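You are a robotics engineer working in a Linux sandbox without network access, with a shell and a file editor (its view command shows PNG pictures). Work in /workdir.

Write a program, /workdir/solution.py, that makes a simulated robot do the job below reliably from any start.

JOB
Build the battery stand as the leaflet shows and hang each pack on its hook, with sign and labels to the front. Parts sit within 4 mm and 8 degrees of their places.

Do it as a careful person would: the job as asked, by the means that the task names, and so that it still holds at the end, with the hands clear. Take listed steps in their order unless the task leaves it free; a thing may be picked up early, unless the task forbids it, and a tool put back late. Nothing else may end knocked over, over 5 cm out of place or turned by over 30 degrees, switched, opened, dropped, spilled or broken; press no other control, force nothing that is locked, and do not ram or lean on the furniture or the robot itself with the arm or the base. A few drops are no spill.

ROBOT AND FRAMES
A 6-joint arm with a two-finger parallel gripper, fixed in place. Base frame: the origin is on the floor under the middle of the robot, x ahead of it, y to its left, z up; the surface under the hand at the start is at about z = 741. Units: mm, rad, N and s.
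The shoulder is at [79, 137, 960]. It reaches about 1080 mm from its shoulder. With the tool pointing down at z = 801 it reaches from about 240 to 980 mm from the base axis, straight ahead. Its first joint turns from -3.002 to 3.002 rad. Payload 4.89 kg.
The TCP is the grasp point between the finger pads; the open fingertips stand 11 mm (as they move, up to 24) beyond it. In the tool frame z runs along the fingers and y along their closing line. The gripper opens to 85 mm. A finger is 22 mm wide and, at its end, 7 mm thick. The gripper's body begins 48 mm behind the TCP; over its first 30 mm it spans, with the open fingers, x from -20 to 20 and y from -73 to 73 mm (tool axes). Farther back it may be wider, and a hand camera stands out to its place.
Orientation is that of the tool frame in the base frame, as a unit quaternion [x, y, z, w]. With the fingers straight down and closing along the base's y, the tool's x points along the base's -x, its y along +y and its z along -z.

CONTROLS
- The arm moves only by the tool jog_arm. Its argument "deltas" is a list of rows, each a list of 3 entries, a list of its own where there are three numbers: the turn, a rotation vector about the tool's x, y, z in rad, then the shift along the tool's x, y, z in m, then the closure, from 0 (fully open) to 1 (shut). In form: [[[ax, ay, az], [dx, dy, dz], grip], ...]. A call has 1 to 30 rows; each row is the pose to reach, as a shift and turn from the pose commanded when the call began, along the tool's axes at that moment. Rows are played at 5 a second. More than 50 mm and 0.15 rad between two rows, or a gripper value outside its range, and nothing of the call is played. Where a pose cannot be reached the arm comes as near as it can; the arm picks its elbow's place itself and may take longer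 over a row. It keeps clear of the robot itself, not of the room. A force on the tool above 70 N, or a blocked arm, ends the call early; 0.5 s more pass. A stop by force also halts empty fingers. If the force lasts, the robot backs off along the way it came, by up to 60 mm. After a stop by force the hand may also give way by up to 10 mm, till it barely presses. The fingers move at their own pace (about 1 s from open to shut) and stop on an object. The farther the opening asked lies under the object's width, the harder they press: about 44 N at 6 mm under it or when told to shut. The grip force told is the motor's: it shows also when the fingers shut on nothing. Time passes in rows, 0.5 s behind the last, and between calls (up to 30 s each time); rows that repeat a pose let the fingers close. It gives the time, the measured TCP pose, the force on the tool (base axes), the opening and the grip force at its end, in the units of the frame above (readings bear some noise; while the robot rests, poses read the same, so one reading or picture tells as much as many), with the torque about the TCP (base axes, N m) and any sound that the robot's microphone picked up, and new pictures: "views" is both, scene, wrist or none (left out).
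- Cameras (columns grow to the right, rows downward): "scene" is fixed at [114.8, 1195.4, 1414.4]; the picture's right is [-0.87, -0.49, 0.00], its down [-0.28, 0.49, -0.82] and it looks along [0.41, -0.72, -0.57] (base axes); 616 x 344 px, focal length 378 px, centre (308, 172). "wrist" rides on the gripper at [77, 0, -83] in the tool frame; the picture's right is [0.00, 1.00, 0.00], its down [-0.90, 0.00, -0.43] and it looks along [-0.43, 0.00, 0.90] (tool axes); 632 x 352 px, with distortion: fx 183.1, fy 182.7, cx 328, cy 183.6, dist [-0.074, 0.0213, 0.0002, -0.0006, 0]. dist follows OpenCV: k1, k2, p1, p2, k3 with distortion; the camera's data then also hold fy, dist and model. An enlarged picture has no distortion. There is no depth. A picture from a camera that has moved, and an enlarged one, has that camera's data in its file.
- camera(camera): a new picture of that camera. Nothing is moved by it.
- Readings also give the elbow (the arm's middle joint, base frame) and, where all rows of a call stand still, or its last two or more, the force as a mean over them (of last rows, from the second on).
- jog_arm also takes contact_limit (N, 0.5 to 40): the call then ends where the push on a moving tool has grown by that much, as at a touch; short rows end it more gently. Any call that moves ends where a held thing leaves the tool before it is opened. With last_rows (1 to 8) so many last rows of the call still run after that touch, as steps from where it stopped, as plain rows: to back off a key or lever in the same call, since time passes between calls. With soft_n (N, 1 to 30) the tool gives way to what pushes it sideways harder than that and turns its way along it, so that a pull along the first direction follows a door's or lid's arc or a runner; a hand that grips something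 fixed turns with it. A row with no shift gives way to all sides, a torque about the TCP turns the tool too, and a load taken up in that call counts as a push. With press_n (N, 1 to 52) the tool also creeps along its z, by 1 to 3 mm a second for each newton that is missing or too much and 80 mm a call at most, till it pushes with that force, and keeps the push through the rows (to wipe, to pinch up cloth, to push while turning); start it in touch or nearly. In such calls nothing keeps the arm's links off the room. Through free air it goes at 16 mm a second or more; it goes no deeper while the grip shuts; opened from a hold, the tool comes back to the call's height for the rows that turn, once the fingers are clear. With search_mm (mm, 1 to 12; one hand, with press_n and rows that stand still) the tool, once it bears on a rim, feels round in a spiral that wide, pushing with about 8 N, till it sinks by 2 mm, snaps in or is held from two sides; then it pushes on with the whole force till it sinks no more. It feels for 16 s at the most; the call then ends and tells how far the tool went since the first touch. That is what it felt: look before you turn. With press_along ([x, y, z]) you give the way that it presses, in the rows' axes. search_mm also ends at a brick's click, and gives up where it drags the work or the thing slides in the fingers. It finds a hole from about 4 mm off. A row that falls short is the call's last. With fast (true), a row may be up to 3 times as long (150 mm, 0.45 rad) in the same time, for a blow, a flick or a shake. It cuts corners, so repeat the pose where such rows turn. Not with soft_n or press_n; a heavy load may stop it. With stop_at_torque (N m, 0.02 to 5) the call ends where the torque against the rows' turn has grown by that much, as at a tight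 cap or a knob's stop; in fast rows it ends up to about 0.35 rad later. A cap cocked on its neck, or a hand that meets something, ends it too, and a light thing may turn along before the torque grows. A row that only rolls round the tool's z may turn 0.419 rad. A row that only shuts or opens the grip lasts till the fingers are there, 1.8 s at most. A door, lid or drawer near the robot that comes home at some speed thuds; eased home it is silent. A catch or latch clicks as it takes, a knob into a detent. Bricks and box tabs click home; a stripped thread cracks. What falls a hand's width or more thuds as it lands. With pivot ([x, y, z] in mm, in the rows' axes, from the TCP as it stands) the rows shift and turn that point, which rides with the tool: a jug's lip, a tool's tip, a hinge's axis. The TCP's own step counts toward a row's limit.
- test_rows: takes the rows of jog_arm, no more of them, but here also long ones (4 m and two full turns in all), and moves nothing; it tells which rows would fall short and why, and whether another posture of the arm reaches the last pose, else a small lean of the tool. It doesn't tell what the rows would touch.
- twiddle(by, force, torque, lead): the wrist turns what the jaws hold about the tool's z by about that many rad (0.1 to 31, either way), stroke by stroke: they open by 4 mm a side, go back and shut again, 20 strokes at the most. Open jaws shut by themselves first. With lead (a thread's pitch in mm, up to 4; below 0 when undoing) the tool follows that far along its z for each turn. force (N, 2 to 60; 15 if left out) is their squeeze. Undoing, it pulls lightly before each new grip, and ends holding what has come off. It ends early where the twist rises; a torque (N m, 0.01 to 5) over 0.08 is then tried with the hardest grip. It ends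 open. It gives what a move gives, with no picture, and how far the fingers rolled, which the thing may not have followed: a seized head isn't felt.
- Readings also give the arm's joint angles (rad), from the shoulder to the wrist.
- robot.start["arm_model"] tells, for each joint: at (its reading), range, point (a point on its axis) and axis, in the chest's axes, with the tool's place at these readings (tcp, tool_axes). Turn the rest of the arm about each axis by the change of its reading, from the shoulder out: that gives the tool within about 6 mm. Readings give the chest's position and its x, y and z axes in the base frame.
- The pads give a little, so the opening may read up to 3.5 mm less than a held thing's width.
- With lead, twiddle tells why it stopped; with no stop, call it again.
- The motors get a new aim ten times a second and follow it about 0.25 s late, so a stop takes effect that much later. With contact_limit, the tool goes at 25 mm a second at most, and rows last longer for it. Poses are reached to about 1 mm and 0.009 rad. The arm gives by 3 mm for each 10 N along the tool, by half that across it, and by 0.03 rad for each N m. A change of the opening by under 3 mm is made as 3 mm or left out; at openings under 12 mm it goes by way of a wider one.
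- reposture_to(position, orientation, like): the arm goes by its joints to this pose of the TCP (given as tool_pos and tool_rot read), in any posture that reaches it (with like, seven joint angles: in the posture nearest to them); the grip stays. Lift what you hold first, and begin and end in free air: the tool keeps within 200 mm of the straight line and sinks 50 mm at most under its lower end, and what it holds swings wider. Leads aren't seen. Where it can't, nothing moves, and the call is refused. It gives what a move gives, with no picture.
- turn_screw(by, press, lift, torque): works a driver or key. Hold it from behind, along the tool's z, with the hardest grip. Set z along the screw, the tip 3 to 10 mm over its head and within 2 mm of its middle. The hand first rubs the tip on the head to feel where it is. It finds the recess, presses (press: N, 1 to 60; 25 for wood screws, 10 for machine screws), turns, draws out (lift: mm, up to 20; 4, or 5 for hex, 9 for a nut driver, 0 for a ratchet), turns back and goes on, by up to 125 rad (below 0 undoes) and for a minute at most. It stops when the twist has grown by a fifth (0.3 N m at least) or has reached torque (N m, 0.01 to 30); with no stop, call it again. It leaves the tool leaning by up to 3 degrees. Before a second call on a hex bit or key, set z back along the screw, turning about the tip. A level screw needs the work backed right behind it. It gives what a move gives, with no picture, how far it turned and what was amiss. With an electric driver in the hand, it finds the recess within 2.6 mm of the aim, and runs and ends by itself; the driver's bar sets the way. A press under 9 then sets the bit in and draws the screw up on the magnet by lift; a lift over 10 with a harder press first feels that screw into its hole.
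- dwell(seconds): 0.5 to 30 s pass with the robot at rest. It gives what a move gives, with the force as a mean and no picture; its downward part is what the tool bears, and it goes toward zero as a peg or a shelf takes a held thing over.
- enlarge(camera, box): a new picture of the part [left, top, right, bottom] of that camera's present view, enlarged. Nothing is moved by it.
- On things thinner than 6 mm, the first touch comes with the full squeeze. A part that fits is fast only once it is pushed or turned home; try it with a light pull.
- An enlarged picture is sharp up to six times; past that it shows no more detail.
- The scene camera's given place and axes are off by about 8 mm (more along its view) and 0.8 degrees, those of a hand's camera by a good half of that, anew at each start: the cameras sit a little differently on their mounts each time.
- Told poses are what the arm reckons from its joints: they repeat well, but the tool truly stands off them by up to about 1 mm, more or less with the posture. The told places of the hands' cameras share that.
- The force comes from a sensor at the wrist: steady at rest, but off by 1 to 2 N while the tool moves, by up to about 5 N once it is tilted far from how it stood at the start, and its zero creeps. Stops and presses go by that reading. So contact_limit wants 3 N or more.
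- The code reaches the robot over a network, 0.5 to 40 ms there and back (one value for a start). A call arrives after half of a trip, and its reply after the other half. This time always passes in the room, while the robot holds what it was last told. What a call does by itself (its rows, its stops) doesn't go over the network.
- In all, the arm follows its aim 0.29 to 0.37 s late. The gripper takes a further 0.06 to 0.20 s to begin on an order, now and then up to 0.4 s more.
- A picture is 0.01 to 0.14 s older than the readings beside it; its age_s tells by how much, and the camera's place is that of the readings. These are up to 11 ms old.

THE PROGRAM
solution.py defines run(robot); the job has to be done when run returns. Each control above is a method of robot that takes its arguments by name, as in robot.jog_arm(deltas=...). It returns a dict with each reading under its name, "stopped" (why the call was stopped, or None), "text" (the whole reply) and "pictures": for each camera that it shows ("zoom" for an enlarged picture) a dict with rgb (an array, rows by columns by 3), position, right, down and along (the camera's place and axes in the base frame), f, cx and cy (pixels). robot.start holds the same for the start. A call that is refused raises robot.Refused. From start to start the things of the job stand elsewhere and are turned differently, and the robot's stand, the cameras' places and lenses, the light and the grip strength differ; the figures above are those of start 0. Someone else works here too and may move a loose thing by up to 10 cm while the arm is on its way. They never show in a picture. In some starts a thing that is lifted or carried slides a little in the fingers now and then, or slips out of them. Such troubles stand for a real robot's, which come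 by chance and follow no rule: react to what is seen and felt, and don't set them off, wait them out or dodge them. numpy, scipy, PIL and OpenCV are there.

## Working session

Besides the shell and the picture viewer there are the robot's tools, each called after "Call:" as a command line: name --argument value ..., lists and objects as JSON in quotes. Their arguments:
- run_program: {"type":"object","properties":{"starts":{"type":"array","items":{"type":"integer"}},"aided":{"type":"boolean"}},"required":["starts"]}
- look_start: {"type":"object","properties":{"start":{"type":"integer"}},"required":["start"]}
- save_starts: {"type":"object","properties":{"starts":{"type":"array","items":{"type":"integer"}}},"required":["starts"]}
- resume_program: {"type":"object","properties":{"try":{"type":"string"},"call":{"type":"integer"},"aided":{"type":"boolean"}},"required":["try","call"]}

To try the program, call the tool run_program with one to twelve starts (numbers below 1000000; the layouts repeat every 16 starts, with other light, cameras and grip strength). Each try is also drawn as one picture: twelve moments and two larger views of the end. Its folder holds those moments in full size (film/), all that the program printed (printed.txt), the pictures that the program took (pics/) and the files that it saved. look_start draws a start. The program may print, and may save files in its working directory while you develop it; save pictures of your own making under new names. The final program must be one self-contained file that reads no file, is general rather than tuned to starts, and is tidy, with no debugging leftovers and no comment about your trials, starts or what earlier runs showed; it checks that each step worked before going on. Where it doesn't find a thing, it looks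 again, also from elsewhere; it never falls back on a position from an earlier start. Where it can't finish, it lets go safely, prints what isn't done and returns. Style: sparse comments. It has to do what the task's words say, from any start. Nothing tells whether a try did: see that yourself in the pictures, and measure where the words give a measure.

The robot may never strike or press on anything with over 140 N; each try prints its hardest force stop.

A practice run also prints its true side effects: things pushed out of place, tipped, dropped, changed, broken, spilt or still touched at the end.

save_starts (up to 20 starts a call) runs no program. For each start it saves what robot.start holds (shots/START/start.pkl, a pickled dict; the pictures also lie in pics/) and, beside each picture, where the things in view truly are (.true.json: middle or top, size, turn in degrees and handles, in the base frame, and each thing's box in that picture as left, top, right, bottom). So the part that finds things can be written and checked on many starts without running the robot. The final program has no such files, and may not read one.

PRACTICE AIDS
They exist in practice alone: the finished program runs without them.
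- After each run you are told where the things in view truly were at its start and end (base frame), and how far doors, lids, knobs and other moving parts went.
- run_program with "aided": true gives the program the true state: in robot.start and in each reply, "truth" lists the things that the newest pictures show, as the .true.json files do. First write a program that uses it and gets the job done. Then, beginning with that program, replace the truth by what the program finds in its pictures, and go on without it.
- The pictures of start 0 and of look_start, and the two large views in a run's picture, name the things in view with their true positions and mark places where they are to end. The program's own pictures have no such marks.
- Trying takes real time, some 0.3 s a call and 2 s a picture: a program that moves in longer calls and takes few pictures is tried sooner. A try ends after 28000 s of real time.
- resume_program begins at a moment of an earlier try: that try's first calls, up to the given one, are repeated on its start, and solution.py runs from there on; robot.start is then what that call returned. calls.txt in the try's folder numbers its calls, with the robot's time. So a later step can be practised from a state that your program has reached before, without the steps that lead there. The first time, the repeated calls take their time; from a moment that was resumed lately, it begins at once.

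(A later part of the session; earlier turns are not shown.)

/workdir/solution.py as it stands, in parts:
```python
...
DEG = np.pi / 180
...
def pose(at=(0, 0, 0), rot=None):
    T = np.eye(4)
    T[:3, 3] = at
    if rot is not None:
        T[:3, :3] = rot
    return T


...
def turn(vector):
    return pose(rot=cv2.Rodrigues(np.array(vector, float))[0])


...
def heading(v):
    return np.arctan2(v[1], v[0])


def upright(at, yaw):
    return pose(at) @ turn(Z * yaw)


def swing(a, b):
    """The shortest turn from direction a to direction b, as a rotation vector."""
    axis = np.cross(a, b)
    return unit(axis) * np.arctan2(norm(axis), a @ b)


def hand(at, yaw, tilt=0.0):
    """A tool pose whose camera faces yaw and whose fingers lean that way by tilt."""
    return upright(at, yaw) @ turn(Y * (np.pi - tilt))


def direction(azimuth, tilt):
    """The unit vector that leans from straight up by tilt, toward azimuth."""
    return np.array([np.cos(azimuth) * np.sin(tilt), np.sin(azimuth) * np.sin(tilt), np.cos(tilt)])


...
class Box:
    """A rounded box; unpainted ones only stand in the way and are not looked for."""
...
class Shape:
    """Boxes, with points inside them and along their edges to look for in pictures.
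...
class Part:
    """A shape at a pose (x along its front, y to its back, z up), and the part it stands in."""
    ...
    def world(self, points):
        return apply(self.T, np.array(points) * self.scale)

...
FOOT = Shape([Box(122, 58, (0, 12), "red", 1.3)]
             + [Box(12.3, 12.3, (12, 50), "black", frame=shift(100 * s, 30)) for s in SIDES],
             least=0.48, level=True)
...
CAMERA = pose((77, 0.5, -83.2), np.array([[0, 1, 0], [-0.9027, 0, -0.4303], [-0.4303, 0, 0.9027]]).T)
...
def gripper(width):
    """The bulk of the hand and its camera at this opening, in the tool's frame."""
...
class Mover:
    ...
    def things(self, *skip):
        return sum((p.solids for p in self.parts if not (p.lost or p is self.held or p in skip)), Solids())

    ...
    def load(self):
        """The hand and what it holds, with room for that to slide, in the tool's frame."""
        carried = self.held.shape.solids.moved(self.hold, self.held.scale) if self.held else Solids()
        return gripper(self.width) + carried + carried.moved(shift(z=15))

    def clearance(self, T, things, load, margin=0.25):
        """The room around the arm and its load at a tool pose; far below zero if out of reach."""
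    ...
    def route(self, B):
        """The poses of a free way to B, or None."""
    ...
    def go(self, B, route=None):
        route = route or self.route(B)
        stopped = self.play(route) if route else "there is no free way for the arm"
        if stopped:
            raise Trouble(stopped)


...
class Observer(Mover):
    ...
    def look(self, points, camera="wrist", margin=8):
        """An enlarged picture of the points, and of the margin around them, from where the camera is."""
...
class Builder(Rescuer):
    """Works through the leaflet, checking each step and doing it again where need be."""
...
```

```bash
cd /workdir && cp solution.py keep/solution_final031.py && cat src/g_observer.py src/g_survey.py
```

```text
# ---------------------------------------------------------------- looking

class Observer(Mover):
    """Takes pictures and keeps the model of the things true to them."""
    GRAIN = 0.3

    def __init__(self, robot):
        super().__init__(robot)
        self.mounts = {"wrist": Mount(), "scene": Mount()}

    def zoom(self, camera, box, most=np.inf):
        picture = self.robot.enlarge(camera=camera, box=[float(v) for v in box])["pictures"]["zoom"]
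        return Shot(picture, self.mounts[camera], self.bulk() + (self.held.solids if self.held else Solids()), most)

    def bulk(self):
        return gripper(self.width).moved(self.tool) + self.chain.links(self.angles)

    def look(self, points, camera="wrist", margin=8):
        """An enlarged picture of the points, and of the margin around them, from where the camera is."""
        lens = self.robot.start["pictures"][camera]
        told = self.tool @ CAMERA if camera == "wrist" else camera_pose(lens)
        q = apply(inv(told @ self.mounts[camera].T), (points[:, None] + margin * CUBE).reshape(-1, 3))
        rays = np.c_[np.clip(q[:, :2] / np.maximum(q[:, 2:], 5), -2, 2), np.ones(len(q))]
        matrix = np.array([[lens["f"], 0, lens["cx"]], [0, lens["f"], lens["cy"]], [0, 0, 1]])
        pixels = cv2.projectPoints(rays, 0 * X, 0 * X, matrix, np.array(lens.get("dist", np.zeros(5))))[0][:, 0]
        size = np.array(lens["rgb"].shape[1::-1])
        low, high = np.clip(pixels.min(axis=0), 0, size), np.clip(pixels.max(axis=0), 0, size)
        half = np.maximum((high - low) / 2, size / 11.8)
        middle = np.clip((low + high) / 2, half, size - half)
        return self.zoom(camera, [*(middle - half), *(middle + half)], max(q[:, 2].mean(), 80) / self.GRAIN)

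    def view(self, points, toward, distance=220, skip=()):
        """Brings the hand's camera to see the points, from as near the direction `toward` as it can."""
        centre = (points.min(axis=0) + points.max(axis=0)) / 2
        distance = max(distance, 2 * norm(points - centre).max())
        # A lost part may stand upright anywhere.
        height = max((p.shape.size[2] - 8 for p in self.parts if p.lost and p.shape.painted), default=0)
        things, screens = self.things() + self.table.solids.moved(shift(z=height)), self.things(self.table, *skip)
        load = self.load() if self.held else gripper(85)
        options = []
        for azimuth, tilt, far in itertools.product(range(0, 360, 30), (10, 22, 35, 48), (1, 1.35, 1.7)):
            back = direction(heading(toward) + azimuth * DEG, tilt * DEG)
            eye = centre + back * distance * far
            cost = norm(back - toward) + 0.3 * far + 0.7 * screens.hide(points, eye).mean()
            for roll, pan in itertools.product(range(0, 360, 45), (-22, 22) if self.held else (0,)):
                T = (pose(eye) @ turn(swing(Z, back)) @ hand((0, 0, 0), heading(back) + roll * DEG, -10 * DEG)
                     @ turn(X * pan * DEG) @ pose(-CAMERA[:3, 3]))
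                x, y, z = (apply(inv(T), points) - CAMERA[:3, 3]).T
                missed = ((x < -0.58 * z) | (x > 0.33 * z) | (np.abs(y) > 1.2 * z)).mean()
                options.append((cost + 1.5 * missed + 0.2 * lean(T) + 0.05 * norm(T[:3, 0] - self.aim[:3, 0]), T))
        for _, T in sorted(options, key=lambda option: option[0]):
            route = self.clearance(T, things, load) > 22 and self.route(T)
            if route:
                self.go(T, route)
                if self.closure and not self.held:
                    self.grip(85)
                return
        raise Trouble("the camera can't get a view")

    def tour(self, points, azimuths, tilt=35, distance=220, skip=(), front=None):
        """Stops at views of the points from these azimuths, in degrees from the front or the robot's side."""
        centre = points.mean(axis=0)
        front = heading(self.chain.points[0] - centre if front is None else front)
        ways = [direction(front + azimuth * DEG, tilt * DEG) for azimuth in azimuths]
        for toward in sorted(ways, key=lambda way: way @ (centre - self.tool[:3, 3])):
            yield self.view(points, toward, distance, skip)

    def screens(self, *skip):
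        return self.things(*skip, *(p for p in self.parts if not p.shape.painted))

    def carriers(self):
        return [p for p in self.parts if p.shape in (FOOT, *RACKS)]

    def riders(self, part):
        return [p for p in self.parts if p.base is part]

    def update(self, part, T):
        """Moves a part of the model, with all that stands in it."""
        for rider in self.riders(part):
            self.update(rider, T @ inv(part.T) @ rider.T)
        part.T = T

    def match(self, part, T, shots, room, search=True):
        """The score and pose of the best fit of the part near pose T."""
        guess = part.placed(T)
        return fit([(guess, shot) for shot in shots], {guess: room}, self.screens(part), search), guess.T

    def confirm(self, part):
        """Whether the part is still in its place, as seen from where the camera is; refines its pose."""
        shot, room = self.look(part.corners, margin=12), slack(part.shape)
        score, T = self.match(part, part.T, [shot], room * (1.5, 1.5, 1.5, 0.2, 0.2, 1.5, 0))
        sight = unit(part.centre - shot.T[:3, 3])
        if score < 0.8 * part.shape.least or norm(np.cross(sight, part.placed(T).centre - part.centre)) > 3.5:
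            return False
        self.update(part, self.match(part, part.T, part.shots + [shot] * 2, 0.5 * room)[1])
        return True

    def measure(self, *parts):
        """Fits the parts to new pictures; returns those that are not where they were thought to be."""
        points = np.vstack([part.corners for part in parts])
        last = parts[-1]
        front = None if last.shape.twin or last.shape.level or last.T[2, 2] < 0.9 else -last.T[:3, 1]
        views = [[self.look(part.corners, margin=14) for part in parts]
                 for _ in self.tour(points, (-50, 50), skip=parts, front=front)]
        missing = []
        for part, shots in zip(parts, zip(*views)):
            part.shots = list(shots)
            score, T = self.match(part, part.T, shots, slack(part.shape))
            if score > part.shape.least and markings(part.placed(T), shots, self.screens(part)) > -0.1:
                self.update(part, T)
            else:
                missing.append(part)
        return missing

    def locate(self, *parts):
        """Makes sure of where the parts are, wherever that may be."""
        known = [part for part in parts if not part.lost]
        missing = self.measure(*known) if known else []
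        carriers = {part.root for part in missing if part.root.shape.level}
        if carriers:
            for carrier in carriers:
                self.track(carrier)
            missing = self.measure(*missing)
        for part in parts:
            if part.shape.level and part in missing:
                raise Trouble(f"the {part.name} can't be made out")
            if part.lost or part in missing:
                self.find(part)

    def relocate(self, *parts):
        """Locates parts that seem to have been moved."""
        if parts[0].root.shape.level:
            self.track(parts[0].root)
        self.locate(*parts)

    def spot(self, part, looks, shots, centre, radius, doubt=0.0):
        """Searches the shots for a level part; `looks` is its shape with all that it carries."""
        family, room = self.family(part), leeway(2, 2, min(doubt, 1.5), 0, 0, 1, 0.004 * (doubt > 0))
        for _ in range(3):
            fits = []
            for merit, guess in search(part, shots, self.things(*family), centre, radius, doubt):
                for T in (guess.T, guess.T @ FLIP):
                    found = Part(part.name, looks, T, guess.scale)
                    score = fit([(found, shot) for shot in shots], {found: room}, self.screens(*family))
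                    fits.append((score + merit, score, found))
            _, score, found = best_of(fits)
            if score > looks.least:
                return found
        return None

    def track(self, part):
        """Finds the foot or a board anew, keeping the hand above wherever it may have been moved to."""
        family = [p for p in self.family(part) if not p.lost]
        boxes = [box.moved(pose(D[:3, 3] / part.scale, D[:3, :3]))
                 for p in family for D in [inv(part.T) @ p.T] for box in p.shape.boxes]
        looks = Shape(boxes, least=min(1.3 * part.shape.least, 0.4), level=True)
        zone = Part("zone", Shape([Box(*looks.size[:2] / 2 + 100, (0, looks.size[2]))]), part.T)
        sunk = part.T[2, 3] + looks.size[2] + 25 - self.load().moved(self.aim).corners()[:, 2].min()
        self.go(self.raised(self.aim, self.aim[2, 3] + max(sunk, 0)))
        with self.avoiding(zone):
            shots = self.overview(self.floor(part.centre))
        found = self.spot(part, looks, shots, self.floor(part.centre), 260)
        if found and norm(part.placed(found.T).corners - part.corners).max() > 3:
            self.update(part, found.T)

    def overview(self, centre):
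        return [self.look(ring(centre, 230)) for _ in self.tour(ring(centre, 160), (-120, 0, 120), 25, 380)]

    def floor(self, point):
        return np.r_[point[:2], self.table.T[2, 3]]

    def family(self, part):
        return [part] + [p for rider in self.riders(part) for p in self.family(rider)]

    def find(self, part):
        """Searches the table for a loose part, beginning where it was last."""
        finds = []
        part.lost, part.base = True, None
        for rider in self.riders(part):
            rider.base = None
        for lead in self.leads(part):
            finds.append(self.examine(part, lead))
            if finds[-1][0] > 1.35 * part.shape.least:
                break
        score, T, shots = best_of(finds)
        if score < part.shape.least:
            raise Trouble(f"the {part.name} is nowhere to be seen")
        part.T, part.shots, part.lost, part.strayed = T, shots, False, True

    def leads(self, part):
        """Poses in which the part may be, from wide views."""
        if part.solids.gap(self.things()) < 3:
            yield part.placed(part.T)
        for centre in [part.centre] + [carrier.centre for carrier in self.carriers()]:
            centre, visited = self.floor(centre), []
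            for _, lead in search(part, self.overview(centre), self.things(), centre, 260):
                if len(visited) < 2 and all(norm(lead.centre - spot) > 30 for spot in visited):
                    visited.append(lead.centre)
                    yield lead

    def examine(self, part, lead):
        """Looks closely where the part seems to lie; returns the best rating, its pose and the pictures."""
        radius = norm(part.shape.size) / 2 + 25
        points = np.vstack([ring(lead.centre, 0.7 * radius), lead.corners])
        with self.avoiding(lead):
            shots = [self.look(points, margin=20) for _ in self.tour(points, (-120, 0, 120), skip=[lead])]
        poses = [self.match(part, lead.T, shots, 4 * slack(part.shape))[1]]
        poses += [guess.T for _, guess in search(part, shots, self.things(), self.floor(lead.centre), radius)]
        rating, T = best_of(self.rate(part, T, shots) for T in poses)
        return rating, self.right_way_round(part, T, shots), shots

    def rate(self, part, T, shots):
        """Fits the part near pose T and rates that by every view, by its paint and by how it rests."""
        score, T = self.match(part, T, shots, slack(part.shape))
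        guess, screens = part.placed(T), self.screens(part)
        worst = min(self.match(part, T, [shot], leeway(), False)[0] for shot in shots)
        paint = min(painted_share(guess, shots, screens) / 0.35, 1)
        misfit = np.clip((abs(guess.solids.gap(self.things(part))) - 2) / 40, 0, 0.15)
        return (score + worst) / 2 * paint - misfit + 0.2 * markings(guess, shots, screens), T

    def right_way_round(self, part, T, shots, handicap=0.0):
        """Of the poses that fill the same space as T, the one that explains the most edges."""
        body = Solids.of([box for box in part.shape.painted if box.half.max() > 5]).corners() * part.scale
        size, middle, fits = np.ptp(body, axis=0), pose((body.min(axis=0) + body.max(axis=0)) / 2), []
        for Q in QUARTER_TURNS:
            if np.allclose(np.abs(apply(Q, size)), size):
                rating, U = self.rate(part, T @ middle @ Q @ inv(middle), shots)
                solids = part.placed(U).solids + self.screens(part)
                count = sum(Edges(part.placed(U), shot, solids + shot.cover).count for shot in shots)
                fits.append(((rating - 0.15 - 0.08 * (U[2, 2] < -0.9) - handicap * bool(fits)) * count, U))
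        return best_of(fits)[1]


class Surveyor(Observer):
    """Finds the foot, the boards and the cameras' true poses before the work begins."""

    def lookout(self, bearing):
        """Goes to a high pose close to the robot, as near the bearing as the arm allows."""
        for angle in np.linspace(bearing, 0, 12):
            at = np.r_[self.chain.points[0, :2], TABLE_HEIGHT + 335] + 475 * direction(angle, 90 * DEG)
            T = self.raised(hand(at, angle, 10 * DEG), at[2])
            route = self.headroom(T, 0.15) > 10 and self.route(T)
            if route:
                return self.go(T, route)
        raise Trouble("there is no free way for the arm")

    def panorama(self, bearing):
        self.lookout(bearing)
        return self.look(ring(self.floor(self.chain.points[0] + 620 * direction(bearing, 90 * DEG)), 450))

    def sight_fingers(self):
        """Sets the hand's camera by how it sees the open fingers."""
        fingers, mount = Part("fingers", OPEN_FINGERS, self.tool), self.mounts["wrist"]
        points = OPEN_FINGERS.points
        groups = [points] + [points[s * points[:, 1] > 30] for s in SIDES]
        sightings = [(fingers, self.look(fingers.world(group), margin=16)) for group in groups]
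        fits = []
        for y, z in itertools.product((-4, 4), range(-12, 13, 6)):
            mount.T = shift(0, y, z)
            fit(sightings[:1], {mount: leeway(4, 3, 3, 0.5, 0.5, 0.5)})
            fits.append((fit(sightings, {mount: leeway(1, 1, 1, 0.3, 0.3, 0.3)}), mount.T))
        mount.T = best_of(fits)[1]
        return sightings

    def spot_foot(self):
        first = self.chain.bearing(self.tool[:3, 3])
        for bearing in (first, 0, 0.6, -0.6, 1.2, -1.2):
            shot = self.panorama(bearing)
            foot = self.spot(Part("foot", FOOT, scale=0.96), FOOT, [shot], self.floor(self.tool[:3, 3]), 700, 14)
            if foot:
                return foot
        raise Trouble("the foot is nowhere to be seen")

    def spot_board(self, shape, foot, shots):
        boxes = [box.moved(pose(spot)) for _, kind, spot in RACKS[shape] for box in kind.boxes]
        looks = Shape(shape.boxes + boxes, least=0.33, level=True)
        for offsets in ((), (-50, 50), (-15, 15)):
            shots += [self.panorama(self.chain.bearing(foot.centre) + offset * DEG) for offset in offsets]
            board = self.spot(Part("board", shape, scale=foot.scale), looks, shots, foot.T[:3, 3], 550, 2)
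            if board:
                return board
        raise Trouble("a parts board is nowhere to be seen")

    def spot_leaflet(self, board, shots):
        """Looks for the leaflet's easel behind a board."""
        leaflet, x = Part("leaflet", LEAFLET), apply(inv(self.wall.T), board.centre)[0]
        for reach in (120, 280):
            fits = [self.match(leaflet, self.wall.at(x + aside, 213), shots, leeway(12, 10, 0.5, 0, 0, 2))
                    for aside in range(-reach, reach + 1, 40)]
            score, leaflet.T = best_of(fits)
            if score > LEAFLET.least:
                return leaflet
            shots = shots + [self.panorama(self.chain.bearing(board.centre))]
        raise Trouble("the leaflet is nowhere to be seen")

    def calibrate(self, foot, fingers, shots):
        """Fits the foot and the hand's camera to each other, in views from all round."""
        mount, sightings = self.mounts["wrist"], [(foot, shot) for shot in shots]
        fit(sightings, {foot: leeway(3, 3, 3, 0, 0, 1, 0.005), mount: leeway(0.5, 0.5, 0.3, 0.4, 0.4, 0.1)})
        fit(fingers * 6 + sightings,
            {foot: leeway(1, 1, 1, 0, 0, 0.5, 0.005), mount: leeway(0.7, 0.7, 0.5, 0.3, 0.3, 0.1)})
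        self.table.T = shift(z=foot.T[2, 3])
        if min(self.match(foot, foot.T, [shot], 0.2 * slack(FOOT), False)[0] for shot in shots) < FOOT.least:
            raise Trouble("the views of the foot don't agree")

    def circle(self, foot):
        """Pictures of the foot with the hand turned three ways."""
        bearing = self.chain.bearing(foot.centre)
        for yaw, tilt in ((-85, 5), (0, 30), (85, 5)):
            poses = (hand(foot.centre, bearing + share * yaw * DEG, tilt * DEG)
                     @ pose(-CAMERA[:3, 3] - distance * direction(np.pi, 10 * DEG))
                     for share in (1, 0.7, 0.4) for distance in (300, 350, 400))
            things, load = self.things(), self.load()
            self.go(next((T for T in poses if self.clearance(T, things, load) > 25), self.aim))
            yield self.look(foot.corners, margin=20)

    def survey(self):
        """Returns the foot; the other parts go into the model where their boards should hold them."""
        self.parts = [part for part in self.parts if part.shape in (TABLE, PEDESTAL, WALL)]
        self.lookout(self.chain.bearing(self.tool[:3, 3]))
        fingers = self.sight_fingers()
        foot = self.spot_foot()
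        self.parts.append(foot)
        shots, close = [], []
        for offset in (-28, 0, 28):
            shots.append(self.panorama(self.chain.bearing(foot.centre) + offset * DEG))
            close.append(self.look(foot.corners, margin=45))
        again = self.spot(foot, FOOT, close, self.floor(foot.centre), 150, 14)
        if not again:
            raise Trouble("the foot is not where it seemed to be")
        foot.T, foot.scale = again.T, again.scale
        self.calibrate(foot, fingers, close)
        boards = {}
        for shape in RACKS:
            boards[shape] = self.spot_board(shape, foot, shots)
            self.parts.append(boards[shape])
        a, b = (board.T for board in boards.values())
        line = (b - a)[:3, 3] * np.sign((b - a)[:3, 3] @ a[:3, 0])
        self.wall.T, self.wall.lost = upright((a + b)[:3, 3] / 2, heading(line)), False
        self.parts.append(self.spot_leaflet(boards[FRAME_BOARD], shots))
        self.calibrate(foot, fingers, close + list(self.circle(foot)))
        for board in boards.values():
            board.scale = foot.scale
            T = pose(self.floor(board.T[:3, 3]), board.T[:3, :3])
            board.T = self.match(board, T, shots, 2 * slack(board.shape))[1]
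        self.sight_scene([foot, *boards.values()])
        for shape, board in boards.items():
            board.shape = shape
            self.parts += [Part(name, kind, board.at(*spot), foot.scale, board) for name, kind, spot in RACKS[shape]]
        self.sort_packs(shots)
        return foot

    def sight_scene(self, parts):
        """Sets the fixed camera by how it sees these parts."""
        mount = self.mounts["scene"]
        wide = self.look(np.vstack([part.corners for part in parts]), "scene", 50)
        fit([(part, wide) for part in parts], {mount: leeway(6, 6, 12, 0.7, 0.7, 0.7)})
        fit([(part, self.look(part.corners, "scene", 20)) for part in parts], {mount: leeway(2, 2, 4, 0.1, 0.1, 0.2)})

    def sort_packs(self, shots):
        """Tells by their colours which pack stands in which pocket."""
        packs = [part for part in self.parts if part.shape in PACKS.values()]

        def likeness(pack, T):
            seen = [colours(pack.placed(T), Box(18, (-1.5, -1.5), (25, 88)), shot, Solids()) for shot in shots]
            return sum(np.median(tint(rgb, pack.shape.paints[0])) for rgb in seen if rgb is not None)

        orders = itertools.permutations(pack.T for pack in packs)
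        for pack, T in zip(packs, max(orders, key=lambda poses: sum(map(likeness, packs, poses)))):
            pack.T = T
```

```bash
cd /workdir && cat src/a_geom.py; ls dev; cat dev/drop.py; cat dev/ed.py
```

```text
"""Builds the battery stand from its leaflet. Lengths are in mm, angles in rad."""
import collections
import contextlib
import functools
import itertools

import cv2
import numpy as np
from scipy import ndimage
from scipy.sparse.csgraph import dijkstra
from scipy.spatial.transform import Rotation

X, Y, Z = np.eye(3)
DEG = np.pi / 180
SIDES = (-1, 1)
CUBE = np.array(list(itertools.product(SIDES, repeat=3)))
RNG = np.random.default_rng(0)


class Trouble(Exception):
    """A step that did not work out."""


# ---------------------------------------------------------------- geometry

def pose(at=(0, 0, 0), rot=None):
    T = np.eye(4)
    T[:3, 3] = at
    if rot is not None:
        T[:3, :3] = rot
    return T


def shift(x=0, y=0, z=0):
    return pose((x, y, z))


def turn(vector):
    return pose(rot=cv2.Rodrigues(np.array(vector, float))[0])


def turn_of(T):
    return Rotation.from_matrix(T[:3, :3]).as_rotvec()


def inv(T):
    return pose(-T[:3, :3].T @ T[:3, 3], T[:3, :3].T)


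def apply(T, points):
    return np.asarray(points, float) @ T[:3, :3].T + T[:3, 3]


def norm(v):
    return np.linalg.norm(v, axis=-1)


def unit(v):
    return v / np.maximum(norm(v), 1e-9)[..., None]


def wrap(angle):
    return (angle + np.pi) % (2 * np.pi) - np.pi


def heading(v):
    return np.arctan2(v[1], v[0])


def upright(at, yaw):
    return pose(at) @ turn(Z * yaw)


def swing(a, b):
    """The shortest turn from direction a to direction b, as a rotation vector."""
    axis = np.cross(a, b)
    return unit(axis) * np.arctan2(norm(axis), a @ b)


def hand(at, yaw, tilt=0.0):
    """A tool pose whose camera faces yaw and whose fingers lean that way by tilt."""
    return upright(at, yaw) @ turn(Y * (np.pi - tilt))


def direction(azimuth, tilt):
    """The unit vector that leans from straight up by tilt, toward azimuth."""
    return np.array([np.cos(azimuth) * np.sin(tilt), np.sin(azimuth) * np.sin(tilt), np.cos(tilt)])


def lean(T):
    """How far a tool pose is from pointing straight down."""
    return np.arccos(np.clip(-T[2, 2], -1, 1))


def best_of(results):
    """The result whose first entry is the highest."""
    return max(results, key=lambda result: result[0])


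def ring(centre, radius):
    return centre + radius * np.array([direction(a * DEG, 90 * DEG) for a in range(0, 360, 30)])


FLIP = turn(Z * np.pi)
QUARTER_TURNS = sorted((pose(rot=R.round()) for R in Rotation.create_group("O").as_matrix()),
                       key=lambda T: (-T[2, 2], -np.trace(T)))
base0.py
collect.py
collect2.py
collect3.py
drop.py
ed.py
judge.py
judge2.py
lib.py
log.py
mont.py
odd.sh
phantom.py
proto.py
span.sh
survey.py
t_alike.py
t_bridge.py
t_col.py
t_conf.py
t_ex1.py
t_exam.py
t_exam2.py
t_find.py
t_leaf.py
t_pres.py
t_pres2.py
t_pres3.py
t_regauge.py
t_rescue.py
t_rescue2.py
t_rescue3.py
t_rescue4.py
t_spot.py
t_start.py
t_survey.py
tab.py
tile.py


Logged=Builder
class Builder(Logged):
    def __init__(s,robot):
        super().__init__(robot); s.rng=np.random.default_rng(int(robot.start['pictures']['scene']['rgb'].sum())+SEED)
        s.when=set(s.rng.choice(10,NDROP,replace=False,p=np.array(W)/sum(W)).tolist())
    def go(s,B,route=None):
        k=next((k for k,st in enumerate(s.steps) if st.part is s.held),None)
        if k in s.when:
            s.when.remove(k); route=route or s.route(B)
            if route:
                s.play(route[:1+s.rng.integers(int(len(route)*.85))]); p=s.held
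                s.say('DROP',p.name,apply(inv(s.foot.T),p.centre)); s.held=None; p.lost=True
                s.grip(s.width+8); s.play([s.aim]*3); s.grip(0)
                raise Trouble(f"the {p.name} slipped out of the fingers")
        super().go(B,route)
SEED=9; NDROP=2; W=[1,1,.5,1.3,1.3,1.3,1.5,1.5,1.5,.5]
def sub(f,a,b,n=1):
    f='/workdir/src/'+f if '/' not in f else f
    s=open(f).read(); assert s.count(a)>=1,(f,a); assert n==0 or s.count(a)==1,('many',f,a); open(f,'w').write(s.replace(a,b))
def between(f,a,b,new):
    f='/workdir/src/'+f if '/' not in f else f
    s=open(f).read(); i=s.index(a); j=s.index(b,i+1) if b else len(s); open(f,'w').write(s[:i]+new+s[j:])
```

```bash
cd /workdir && cat > dev/side.py <<'E'


def run(robot):
    from PIL import Image
    b = Builder(robot)
    k=0.996
    foot = Part("foot", FOOT, upright((412,454,766-25*k), -58*DEG), k)
    b.parts += [foot, Part("zone", Shape([Box(125,60,(0,240))]), foot.T, k)]
    for t in robot.start.get('truth',[]): print(t)
    n=0
    for s in (1,-1):
        for tilt in (62,75):
            target = foot.world((100*s,30,185))
            back = direction(heading(foot.T[:3,0]*s), tilt*DEG)
            done=False
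            for dist in (200,240,280):
              for pitch in (10,0,20,30,-10):
                for roll in (0,180,90,-90):
                    eye = target + back*dist
                    T = pose(eye) @ turn(swing(Z, back)) @ hand((0,0,0), heading(back)+roll*DEG, -pitch*DEG) @ pose(-CAMERA[:3,3])
                    if not done and b.clearance(T, b.things(), gripper(85))>20:
                        r=b.route(T)
                        if r:
                            b.go(T,r); done=True
                            for name,pts in (('top',foot.world([(100*s,30,150),(100*s,30,240)])),('all',foot.world([(100*s,30,0),(100*s,30,240)]))):
                                lens=robot.start['pictures']['wrist']
                                z=b.zoom
                                def zz(camera,box,most=0):
                                    o=robot.enlarge(camera=camera,box=[float(v) for v in box]); Image.fromarray(o['pictures']['zoom']['rgb']).save(f'side_{s}_{tilt}_{name}.png')
                                b.zoom=zz; b.look(pts); b.zoom=z
                            print(s,tilt,dist,pitch,roll)
        break
E
cat src/*.py dev/side.py > solution.py; python - <<'E'
import json
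J=json.load(open('/workdir/shots/4/pics/000_scene.true.json'))
for t in J['things']: print(t['name'],t['centre'],t['yaw'])
E
```

```text
stand foot [412.0, 454.0, 766.0] -58.0
forked post [262.0, 787.0, 836.0] -47.0
forked post [330.0, 714.0, 836.0] -47.0
cross bar [207.0, 668.0, 762.0] -47.0
header sign [252.0, 710.0, 783.0] -47.0
display hook [594.0, 304.0, 776.0] -44.0
battery pack [716.0, 319.0, 795.0] -44.0
display hook [650.0, 250.0, 776.0] -44.0
battery pack [772.0, 265.0, 795.0] -44.0
display hook [705.0, 196.0, 776.0] -44.0
battery pack [660.0, 373.0, 795.0] -44.0
```

View /workdir/runs/033_start1012/film.png

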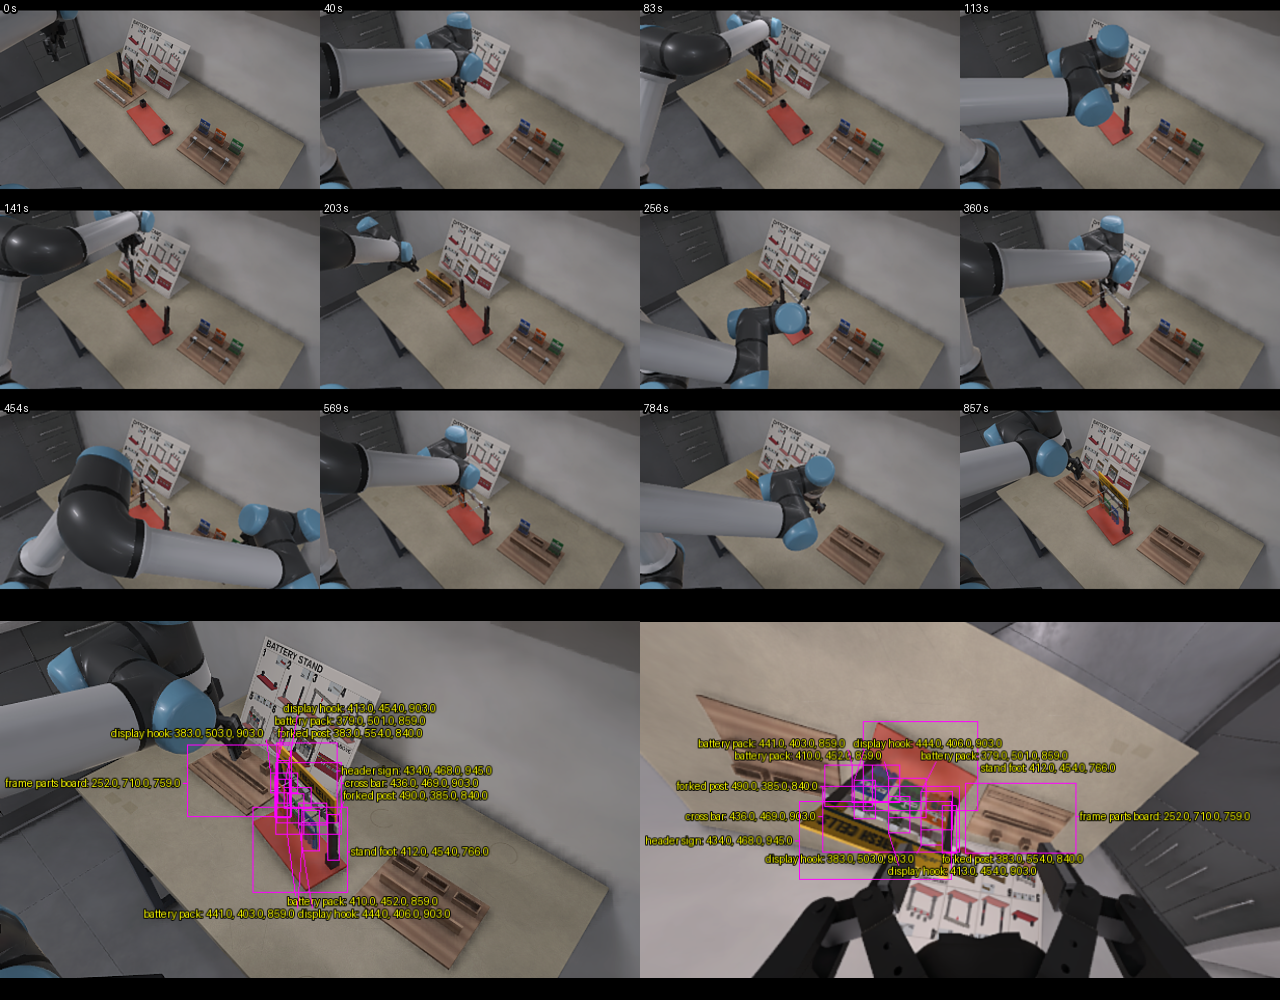

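Call:
resume_program --try "033_start1012" --call 585 --aided true

```text
start 1012: the program crashed; ended at 866 s after 3 calls; force stops 0; side effects: none; picture: runs/034_start1012/film.png
truly, at the start (base frame, mm): stand foot middle [412.0, 454.0, 766.0], turned -58.0 degrees; forked post middle [262.0, 787.0, 836.0], turned -47.0 degrees; forked post middle [330.0, 714.0, 836.0], turned -47.0 degrees; cross bar middle [207.0, 668.0, 762.0], turned -47.0 degrees; header sign middle [252.0, 710.0, 783.0], turned -47.0 degrees; display hook middle [594.0, 304.0, 776.0], turned -44.0 degrees; battery pack middle [716.0, 319.0, 795.0], turned -44.0 degrees; display hook middle [650.0, 250.0, 776.0], turned -44.0 degrees; battery pack middle [772.0, 265.0, 795.0], turned -44.0 degrees; display hook middle [705.0, 196.0, 776.0], turned -44.0 degrees; battery pack middle [660.0, 373.0, 795.0], turned -44.0 degrees; frame parts board middle [252.0, 710.0, 759.0], turned -47.0 degrees
truly, at the end (base frame, mm): stand foot middle [412.0, 454.0, 766.0], turned -58.0 degrees; forked post middle [490.0, 385.0, 840.0], turned -58.0 degrees; forked post middle [383.0, 554.0, 840.0], turned -58.0 degrees; cross bar middle [436.0, 469.0, 903.0], turned -58.0 degrees; header sign middle [434.0, 468.0, 945.0], turned -58.0 degrees; display hook middle [383.0, 503.0, 903.0], turned -58.0 degrees; battery pack middle [379.0, 501.0, 859.0], turned -58.0 degrees; display hook middle [413.0, 454.0, 903.0], turned -58.0 degrees; battery pack middle [410.0, 452.0, 859.0], turned -58.0 degrees; display hook middle [444.0, 406.0, 903.0], turned -58.0 degrees; battery pack middle [441.0, 403.0, 859.0], turned -58.0 degrees; hook and battery board middle [678.0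, 279.0, 762.0], turned -44.0 degrees
{'name': 'stand foot', 'centre': [412.0, 454.0, 766.0], 'size': [243.0, 115.0, 50.0], 'yaw': -58.0, 'tilt': 0, 'foot_top_z': [741.0, 791.0]}
{'name': 'forked post', 'centre': [490.0, 385.0, 840.0], 'size': [16.0, 16.0, 174.0], 'yaw': -58.0, 'tilt': 1, 'foot_top_z': [753.0, 927.0]}
{'name': 'forked post', 'centre': [383.0, 554.0, 840.0], 'size': [16.0, 16.0, 174.0], 'yaw': -58.0, 'tilt': 1, 'foot_top_z': [753.0, 927.0]}
{'name': 'cross bar', 'centre': [436.0, 469.0, 903.0], 'size': [241.0, 12.0, 27.0], 'yaw': -58.0, 'tilt': 3, 'foot_top_z': [889.0, 916.0]}
{'name': 'header sign', 'centre': [434.0, 468.0, 945.0], 'size': [215.0, 10.0, 68.0], 'yaw': -58.0, 'tilt': 3, 'foot_top_z': [911.0, 979.0]}
{'name': 'display hook', 'centre': [383.0, 503.0, 903.0], 'size': [16.0, 66.0, 28.0], 'yaw': -58.0, 'tilt': 5, 'foot_top_z': [886.0, 920.0]}
{'name': 'battery pack', 'centre': [379.0, 501.0, 859.0], 'size': [48.0, 16.0, 92.0], 'yaw': -58.0, 'tilt': 2, 'foot_top_z': [813.0, 905.0]}
{'name': 'display hook', 'centre': [413.0, 454.0, 903.0], 'size': [16.0, 66.0, 28.0], 'yaw': -58.0, 'tilt': 5, 'foot_top_z': [886.0, 920.0]}
{'name': 'battery pack', 'centre': [410.0, 452.0, 859.0], 'size': [48.0, 16.0, 92.0], 'yaw': -58.0, 'tilt': 2, 'foot_top_z': [813.0, 905.0]}
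{'name': 'display hook', 'centre': [444.0, 406.0, 903.0], 'size': [16.0, 66.0, 28.0], 'yaw': -58.0, 'tilt': 5, 'foot_top_z': [886.0, 920.0]}
{'name': 'battery pack', 'centre': [441.0, 403.0, 859.0], 'size': [48.0, 16.0, 92.0], 'yaw': -58.0, 'tilt': 2, 'foot_top_z': [813.0, 905.0]}
{'name': 'frame parts board', 'centre': [252.0, 710.0, 759.0], 'size': [269.0, 169.0, 36.0], 'yaw': -47.0, 'tilt': 0, 'foot_top_z': [741.0, 777.0]}
Traceback (most recent call last):
  File "solution.py", line 1898, in run
    lens=robot.start['pictures']['wrist']
         ~~~~~~~~~~~~~~~~~~~~~~~^^^^^^^^^
KeyError: 'wrist'
```

```bash
cd /workdir && sed -n '515,560p' runs/033_start1012/calls.txt | cut -c1-160 | tr '\n' ';'; head -3 runs/033_start1012/calls.txt; sed -n 1,80p src/d_vision.py
```

```text
515 786.0 s enlarge;516 786.1 s enlarge;517 786.3 s test_rows;518 791.0 s jog_arm;519 791.0 s enlarge;520 791.1 s enlarge;521 791.4 s test_rows;522 794.3 s jog_arm;523 794.3 s enlarge;524 794.5 s test_rows;525 798.3 s jog_arm;526 798.3 s enlarge;527 800.5 s jog_arm;528 800.6 s test_rows;529 805.5 s jog_arm;530 805.5 s enlarge;531 806.8 s jog_arm;532 809.9 s jog_arm;533 811.0 s jog_arm;534 812.5 s jog_arm;535 813.7 s jog_arm;536 816.6 s jog_arm;537 816.8 s test_rows;538 821.5 s jog_arm;539 821.5 s enlarge;540 821.6 s enlarge;541 821.7 s enlarge;542 824.3 s jog_arm;543 826.0 s jog_arm;544 829.4 s jog_arm;545 830.7 s jog_arm;546 832.9 s jog_arm;547 834.6 s jog_arm;548 834.8 s test_rows;549 840.2 s jog_arm;550 840.2 s enlarge;551 840.2 s enlarge;552 840.3 s enlarge;553 840.6 s test_rows;554 845.1 s jog_arm;555 845.1 s enlarge;556 845.1 s enlarge;557 845.2 s enlarge;558 845.7 s test_rows;559 847.2 s jog_arm;560 847.3 s enlarge;1 0.1 s test_rows
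2 4.0 s jog_arm
3 4.0 s enlarge


# ---------------------------------------------------------------- seeing

TINTS = {"red": (4, -4, 0, -1.2), "orange": (4, -4, 0, -1.2), "yellow": (0, 6, -6, -2.7),
         "green": (-6, 6, 0, -0.9), "blue": (-5, 0, 5, -1), "black": (-3, -3, 0, 28.3),
         "white": (-9, 0, 12, -12.7), "steel": (-12, 0, 12, 3.8), "wood": (12, -18, 0, 32)}


def tint(rgb, paint):
    """A number that is positive on this paint, and lower by one or more on what lies around it."""
    return np.log(rgb + 12) @ np.float32(TINTS[paint][:3]) + TINTS[paint][3]


def camera_pose(picture):
    return pose(picture["position"], np.array([picture[k] for k in ("right", "down", "along")]).T)


class Shot:
    """An undistorted picture, shrunk to a focal length of `most` pixels at the most.

    Shots from one camera share its `mount`; `cover` is the robot's own bulk at the time."""

    def __init__(self, picture, mount, cover, most=np.inf):
        k = min(1.0, most / picture["f"])
        rgb = cv2.resize(picture["rgb"].astype(np.float32), None, fx=k, fy=k, interpolation=cv2.INTER_AREA)
        self.rgb = cv2.GaussianBlur(rgb, (0, 0), 0.7)
        self.told, self.mount, self.cover = camera_pose(picture), mount, cover
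        self.f, self.centre = picture["f"] * k, np.array([picture["cx"], picture["cy"]]) * k - 0.5

    @property
    def T(self):
        return self.told @ self.mount.T

    def project(self, points):
        q = apply(inv(self.T), points)
        return q[..., :2] / np.maximum(q[..., 2:], 1) * self.f + self.centre

    def inside(self, pixels, border=3):
        return ((pixels > border) & (pixels < np.array(self.rgb.shape[1::-1]) - 1 - border)).all(axis=-1)

    def sample(self, pixels, image=None):
        flat = pixels.reshape(len(pixels), -1, 2).astype(np.float32)
        out = cv2.remap(self.rgb if image is None else image, flat, None, cv2.INTER_LINEAR,
                        borderMode=cv2.BORDER_REPLICATE)
        return out.reshape(pixels.shape[:-1] + out.shape[2:])


class Mount:
    """How a camera sits off its told pose."""

    def __init__(self):
        self.T, self.scale = np.eye(4), 1.0


class Edges:
    """A part's edges as a shot should show them, and the contrast found across each."""
    STEP = 0.5

    def __init__(self, part, shot, solids):
        shape, self.part, self.shot = part.shape, part, shot
        eye = shot.T[:3, 3]
        view = unit(apply(inv(part.T), eye) / part.scale - shape.points)
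        a, b = (view * shape.a).sum(1), (view * shape.b).sum(1)
        drawn = norm(shape.b) == 0
        crease = (a > 0) & (b > 0)
        out = unit(np.where((crease | drawn)[:, None], shape.a + shape.b,
                            np.abs(b)[:, None] * shape.a + np.abs(a)[:, None] * shape.b))
        local = shape.points + shape.radii[:, None] * out
        keep = drawn | (a * b < 0) | (np.minimum(a, b) > 0.12) & (shape.radii < 1.2)
        keep &= shot.inside(shot.project(part.world(local)))
        keep[keep] = drawn[keep] | ~solids.hide(part.world((local + 0.5 * (shape.air + view))[keep]), eye)
        self.index = np.flatnonzero(keep)
        self.count = len(self.index)
        self.local, self.crease, self.paints = local[keep], crease[keep], shape.paints[keep]
        self.pixels = shot.project(part.world(self.local))
        self.along = unit(shot.project(part.world(self.local + shape.tangents[keep])) - self.pixels)
        self.normal = self.along[:, ::-1] * (1, -1)
        outward = shot.project(part.world(self.local + out[keep])) - self.pixels
        self.normal *= np.sign((self.normal * outward).sum(1))[:, None]
```

```bash
cd /workdir && sed -n 80,226p src/d_vision.py
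```

```text
        self.normal *= np.sign((self.normal * outward).sum(1))[:, None]

    def slopes(self, thing):
        """Pixels across each edge for a unit of shift, turn or growth of a part or mount."""
        shot, part = self.shot, self.part
        q = apply(inv(shot.T), part.world(self.local))
        pull = np.c_[self.normal, -(self.normal * q[:, :2]).sum(1) / q[:, 2]] * shot.f / q[:, 2:]
        if thing is shot.mount:
            return -np.c_[pull, np.cross(q, pull), np.zeros(self.count)]
        if thing is not part:
            return np.zeros((self.count, 7))
        pull = pull @ shot.T[:3, :3].T @ part.T[:3, :3]
        return np.c_[pull, np.cross(self.local * part.scale, pull), (self.local * pull).sum(1)]

    def measure(self, reach):
        self.offsets = np.arange(-reach, reach + 0.1, self.STEP)
        wide = np.arange(-reach - 2.5, reach + 2.6, self.STEP)
        line = self.pixels[:, None] + wide[:, None] * self.normal[:, None]
        rgb = sum(self.shot.sample(line + k * self.along[:, None]) for k in (-1.6, 0, 1.6)) / 3
        slope = norm(rgb[:, 7:-3] - rgb[:, 3:-7])
        contrast = slope / np.sqrt(rgb[:, 5:-5].mean(2) + 30)
        strength = contrast ** 2 / (contrast ** 2 + 0.8) * (0.7 + 0.3 * np.tanh(contrast / 4))
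        # A pale part melts into overexposed ground, so an edge that is missing there counts for little.
        glare = np.clip((rgb.mean(2) - 225) / 20, 0, 1) * np.isin(self.paints, ("white", "steel"))[:, None]
        middle = len(wide) // 2
        self.weight = np.where(self.crease, 0.5, 1.0) * (1 - 0.7 * glare[:, middle - 4:middle + 5].min(1))
        for paint in set(self.paints):
            rows = (self.paints == paint) & ~self.crease
            value = tint(rgb[rows], paint)
            strength[rows] *= 0.62 + 0.38 * np.tanh(value[:, :-10] - value[:, 10:] + 2 * glare[rows, 10:])
        left, right = np.roll(slope, 1, 1), np.roll(slope, -1, 1)
        peak = (slope > left) & (slope >= right) & self.shot.inside(line[:, 5:-5], 1)
        peak &= slope > 0.3 * ndimage.maximum_filter1d(slope, 15, axis=1)
        peak[:, [0, -1]] = False
        self.strength = strength * peak
        self.places = self.offsets + peak * self.STEP * (right - left) / (4 * slope - 2 * (left + right) + 1e-6)

    def spread(self, width):
        """Edge strength by offset, each peak widened to `width` pixels."""
        size = int(2 * width / self.STEP)
        bowl = -0.5 * (np.arange(-size, size + 1) * self.STEP / width) ** 2
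        return np.exp(ndimage.grey_dilation(np.log(self.strength + 1e-3), structure=bowl[None]))

    def nearest(self, moved, width):
        merit = self.strength * np.exp(-0.5 * ((self.places - moved[:, None]) / width) ** 2)
        pick = np.arange(self.count), merit.argmax(1)
        return self.places[pick], merit[pick]


def nudge(thing, step):
    thing.T = thing.T @ pose(step[:3]) @ turn(step[3:6])
    thing.scale += step[6]


def leeway(x=0, y=0, z=0, pitch=0, roll=0, yaw=0, scale=0, frame=np.eye(4)):
    """How far a thing may be off, in a frame given in its own; the angles are in degrees here."""
    R, ways = frame[:3, :3], np.eye(7)
    ways[:3, :3] = ways[3:6, 3:6] = R
    ways[:3, 3:6] = np.cross(frame[:3, 3], R.T).T
    return ways * [x, y, z, pitch * DEG, roll * DEG, yaw * DEG, scale]


def slack(shape):
    """How far a part may be off where it was last seen."""
    angles = np.minimum(1.5 / shape.levers / DEG, 2.5) * (Z if shape.level else 1)
    return leeway(1.5, 1.5, 0.2 if shape.level else 0.8, *angles, frame=pose(shape.centre))


def best_guess(groups, slopes, total):
    """The move, in units of leeway, that lays the most edges onto contrast."""
    swings = np.concatenate([norm(J) for J in slopes])
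    picks = -total[None]
    for size in (1.3, 0.4, 0.15, 0.06):
        width = float(np.clip(np.median(swings) * size * 0.2, 1.0, 8))
        tries = np.vstack([picks, picks[RNG.integers(len(picks), size=1200)]
                           + size * RNG.standard_normal((1200, len(total)))])
        merit = 0
        for group, J in zip(groups, slopes):
            rows = np.arange(0, group.count, 1 + len(swings) // 900)
            table = (group.spread(width) * group.weight[:, None])[rows]
            columns = np.rint((J[rows] @ tries.T - group.offsets[0]) / group.STEP).astype(int)
            merit += np.take_along_axis(table, columns.clip(0, table.shape[1] - 1), 1).mean(0) * group.count
        merit = merit / len(swings) - 0.004 * ((tries + total) ** 2).sum(1)
        picks = tries[np.argsort(-merit)[:20]]
    return picks[0]


def fit(sightings, free, others=Solids(), search=True, trust=0.5):
    """Moves the free things, within their leeways, so that (part, shot) pairs match the pictures.

    Returns the share of the edges that lie on contrast afterwards."""
    total = np.zeros(7 * len(free))
    score = 0.0
    for width in (None, 2.0, 1.2, 1.0)[0 if search else 1:]:
        groups = [Edges(part, shot, part.solids + others + shot.cover) for part, shot in sightings]
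        groups = [g for g in groups if g.count]
        if sum(g.count for g in groups) < 12:
            return 0.0
        slopes = [np.hstack([g.slopes(thing) @ room for thing, room in free.items()]) for g in groups]
        for group, J in zip(groups, slopes):
            group.measure(int(3 * width + 1 if width else np.clip(3 * np.percentile(norm(J), 80), 6, 90)))
        step = np.zeros_like(total) if width else best_guess(groups, slopes, total)
        for _ in range(4 if width else 0):
            found = [g.nearest(J @ step, width) for g, J in zip(groups, slopes)]
            places, merit = (np.concatenate(v) for v in zip(*found))
            J, weight = np.vstack(slopes), np.concatenate([g.weight for g in groups])
            score = merit @ weight / weight.sum()
            weighted = J.T * merit * weight * trust
            step = np.linalg.solve(weighted @ J + np.eye(len(total)), weighted @ places - total)
        total += step
        for (thing, room), share in zip(free.items(), step.reshape(-1, 7)):
            nudge(thing, room @ share)
    return score


def painted_share(part, shots, others):
    """The share of the part's faces that show its paint."""
    spots, normals = part.shape.faces
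    points, votes = part.world(spots + 0.1 * normals), [False]
    for shot in shots:
        eye, pixels = shot.T[:3, 3], shot.project(points)
        seen = shot.inside(pixels) & ~(part.solids + others + shot.cover).hide(points, eye)
        seen &= (unit(eye - points) @ part.T[:3, :3] * normals).sum(1) > 0.3
        votes += list(tint(shot.sample(pixels), part.shape.paints[0])[seen] > 0)
    return np.mean(votes)


def colours(part, patch, shot, others):
    """The colours that a shot shows on a patch of a part's front or back; None if it doesn't show."""
    grid = np.array(list(itertools.product(np.linspace(-1, 1, 25), [0], np.linspace(-1, 1, 9))))
    outward, eye = part.T[:3, 1] * np.sign(patch.frame[1, 3]), shot.T[:3, 3]
    points = part.world(apply(patch.frame, grid * patch.half))
    pixels = shot.project(points)
    seen = shot.inside(pixels) & ~(others + shot.cover).hide(points, eye) & (unit(eye - points) @ outward > 0.2)
    return shot.sample(pixels[seen]) if seen.mean() > 0.5 else None


def markings(part, shots, others):
    """How well the part's print, holes and plain patches agree with the shots, from -1 to 1."""
    votes = []
    for (patch, busy), shot in itertools.product(part.shape.marks, shots):
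        rgb = colours(part, patch, shot, others)
        if rgb is not None:
            # Differences between near samples, which a sheen or a soft shadow hardly changes.
            unrest = (rgb[27:] - rgb[:-27]).std(axis=0).mean() / (rgb.mean(axis=0).max() + 12)
            votes.append(np.tanh(np.log(unrest / 0.055 + 1e-6)) * (1 if busy else -1))
    return (np.mean(votes) + min(votes)) / 2 if votes else 0.0
```

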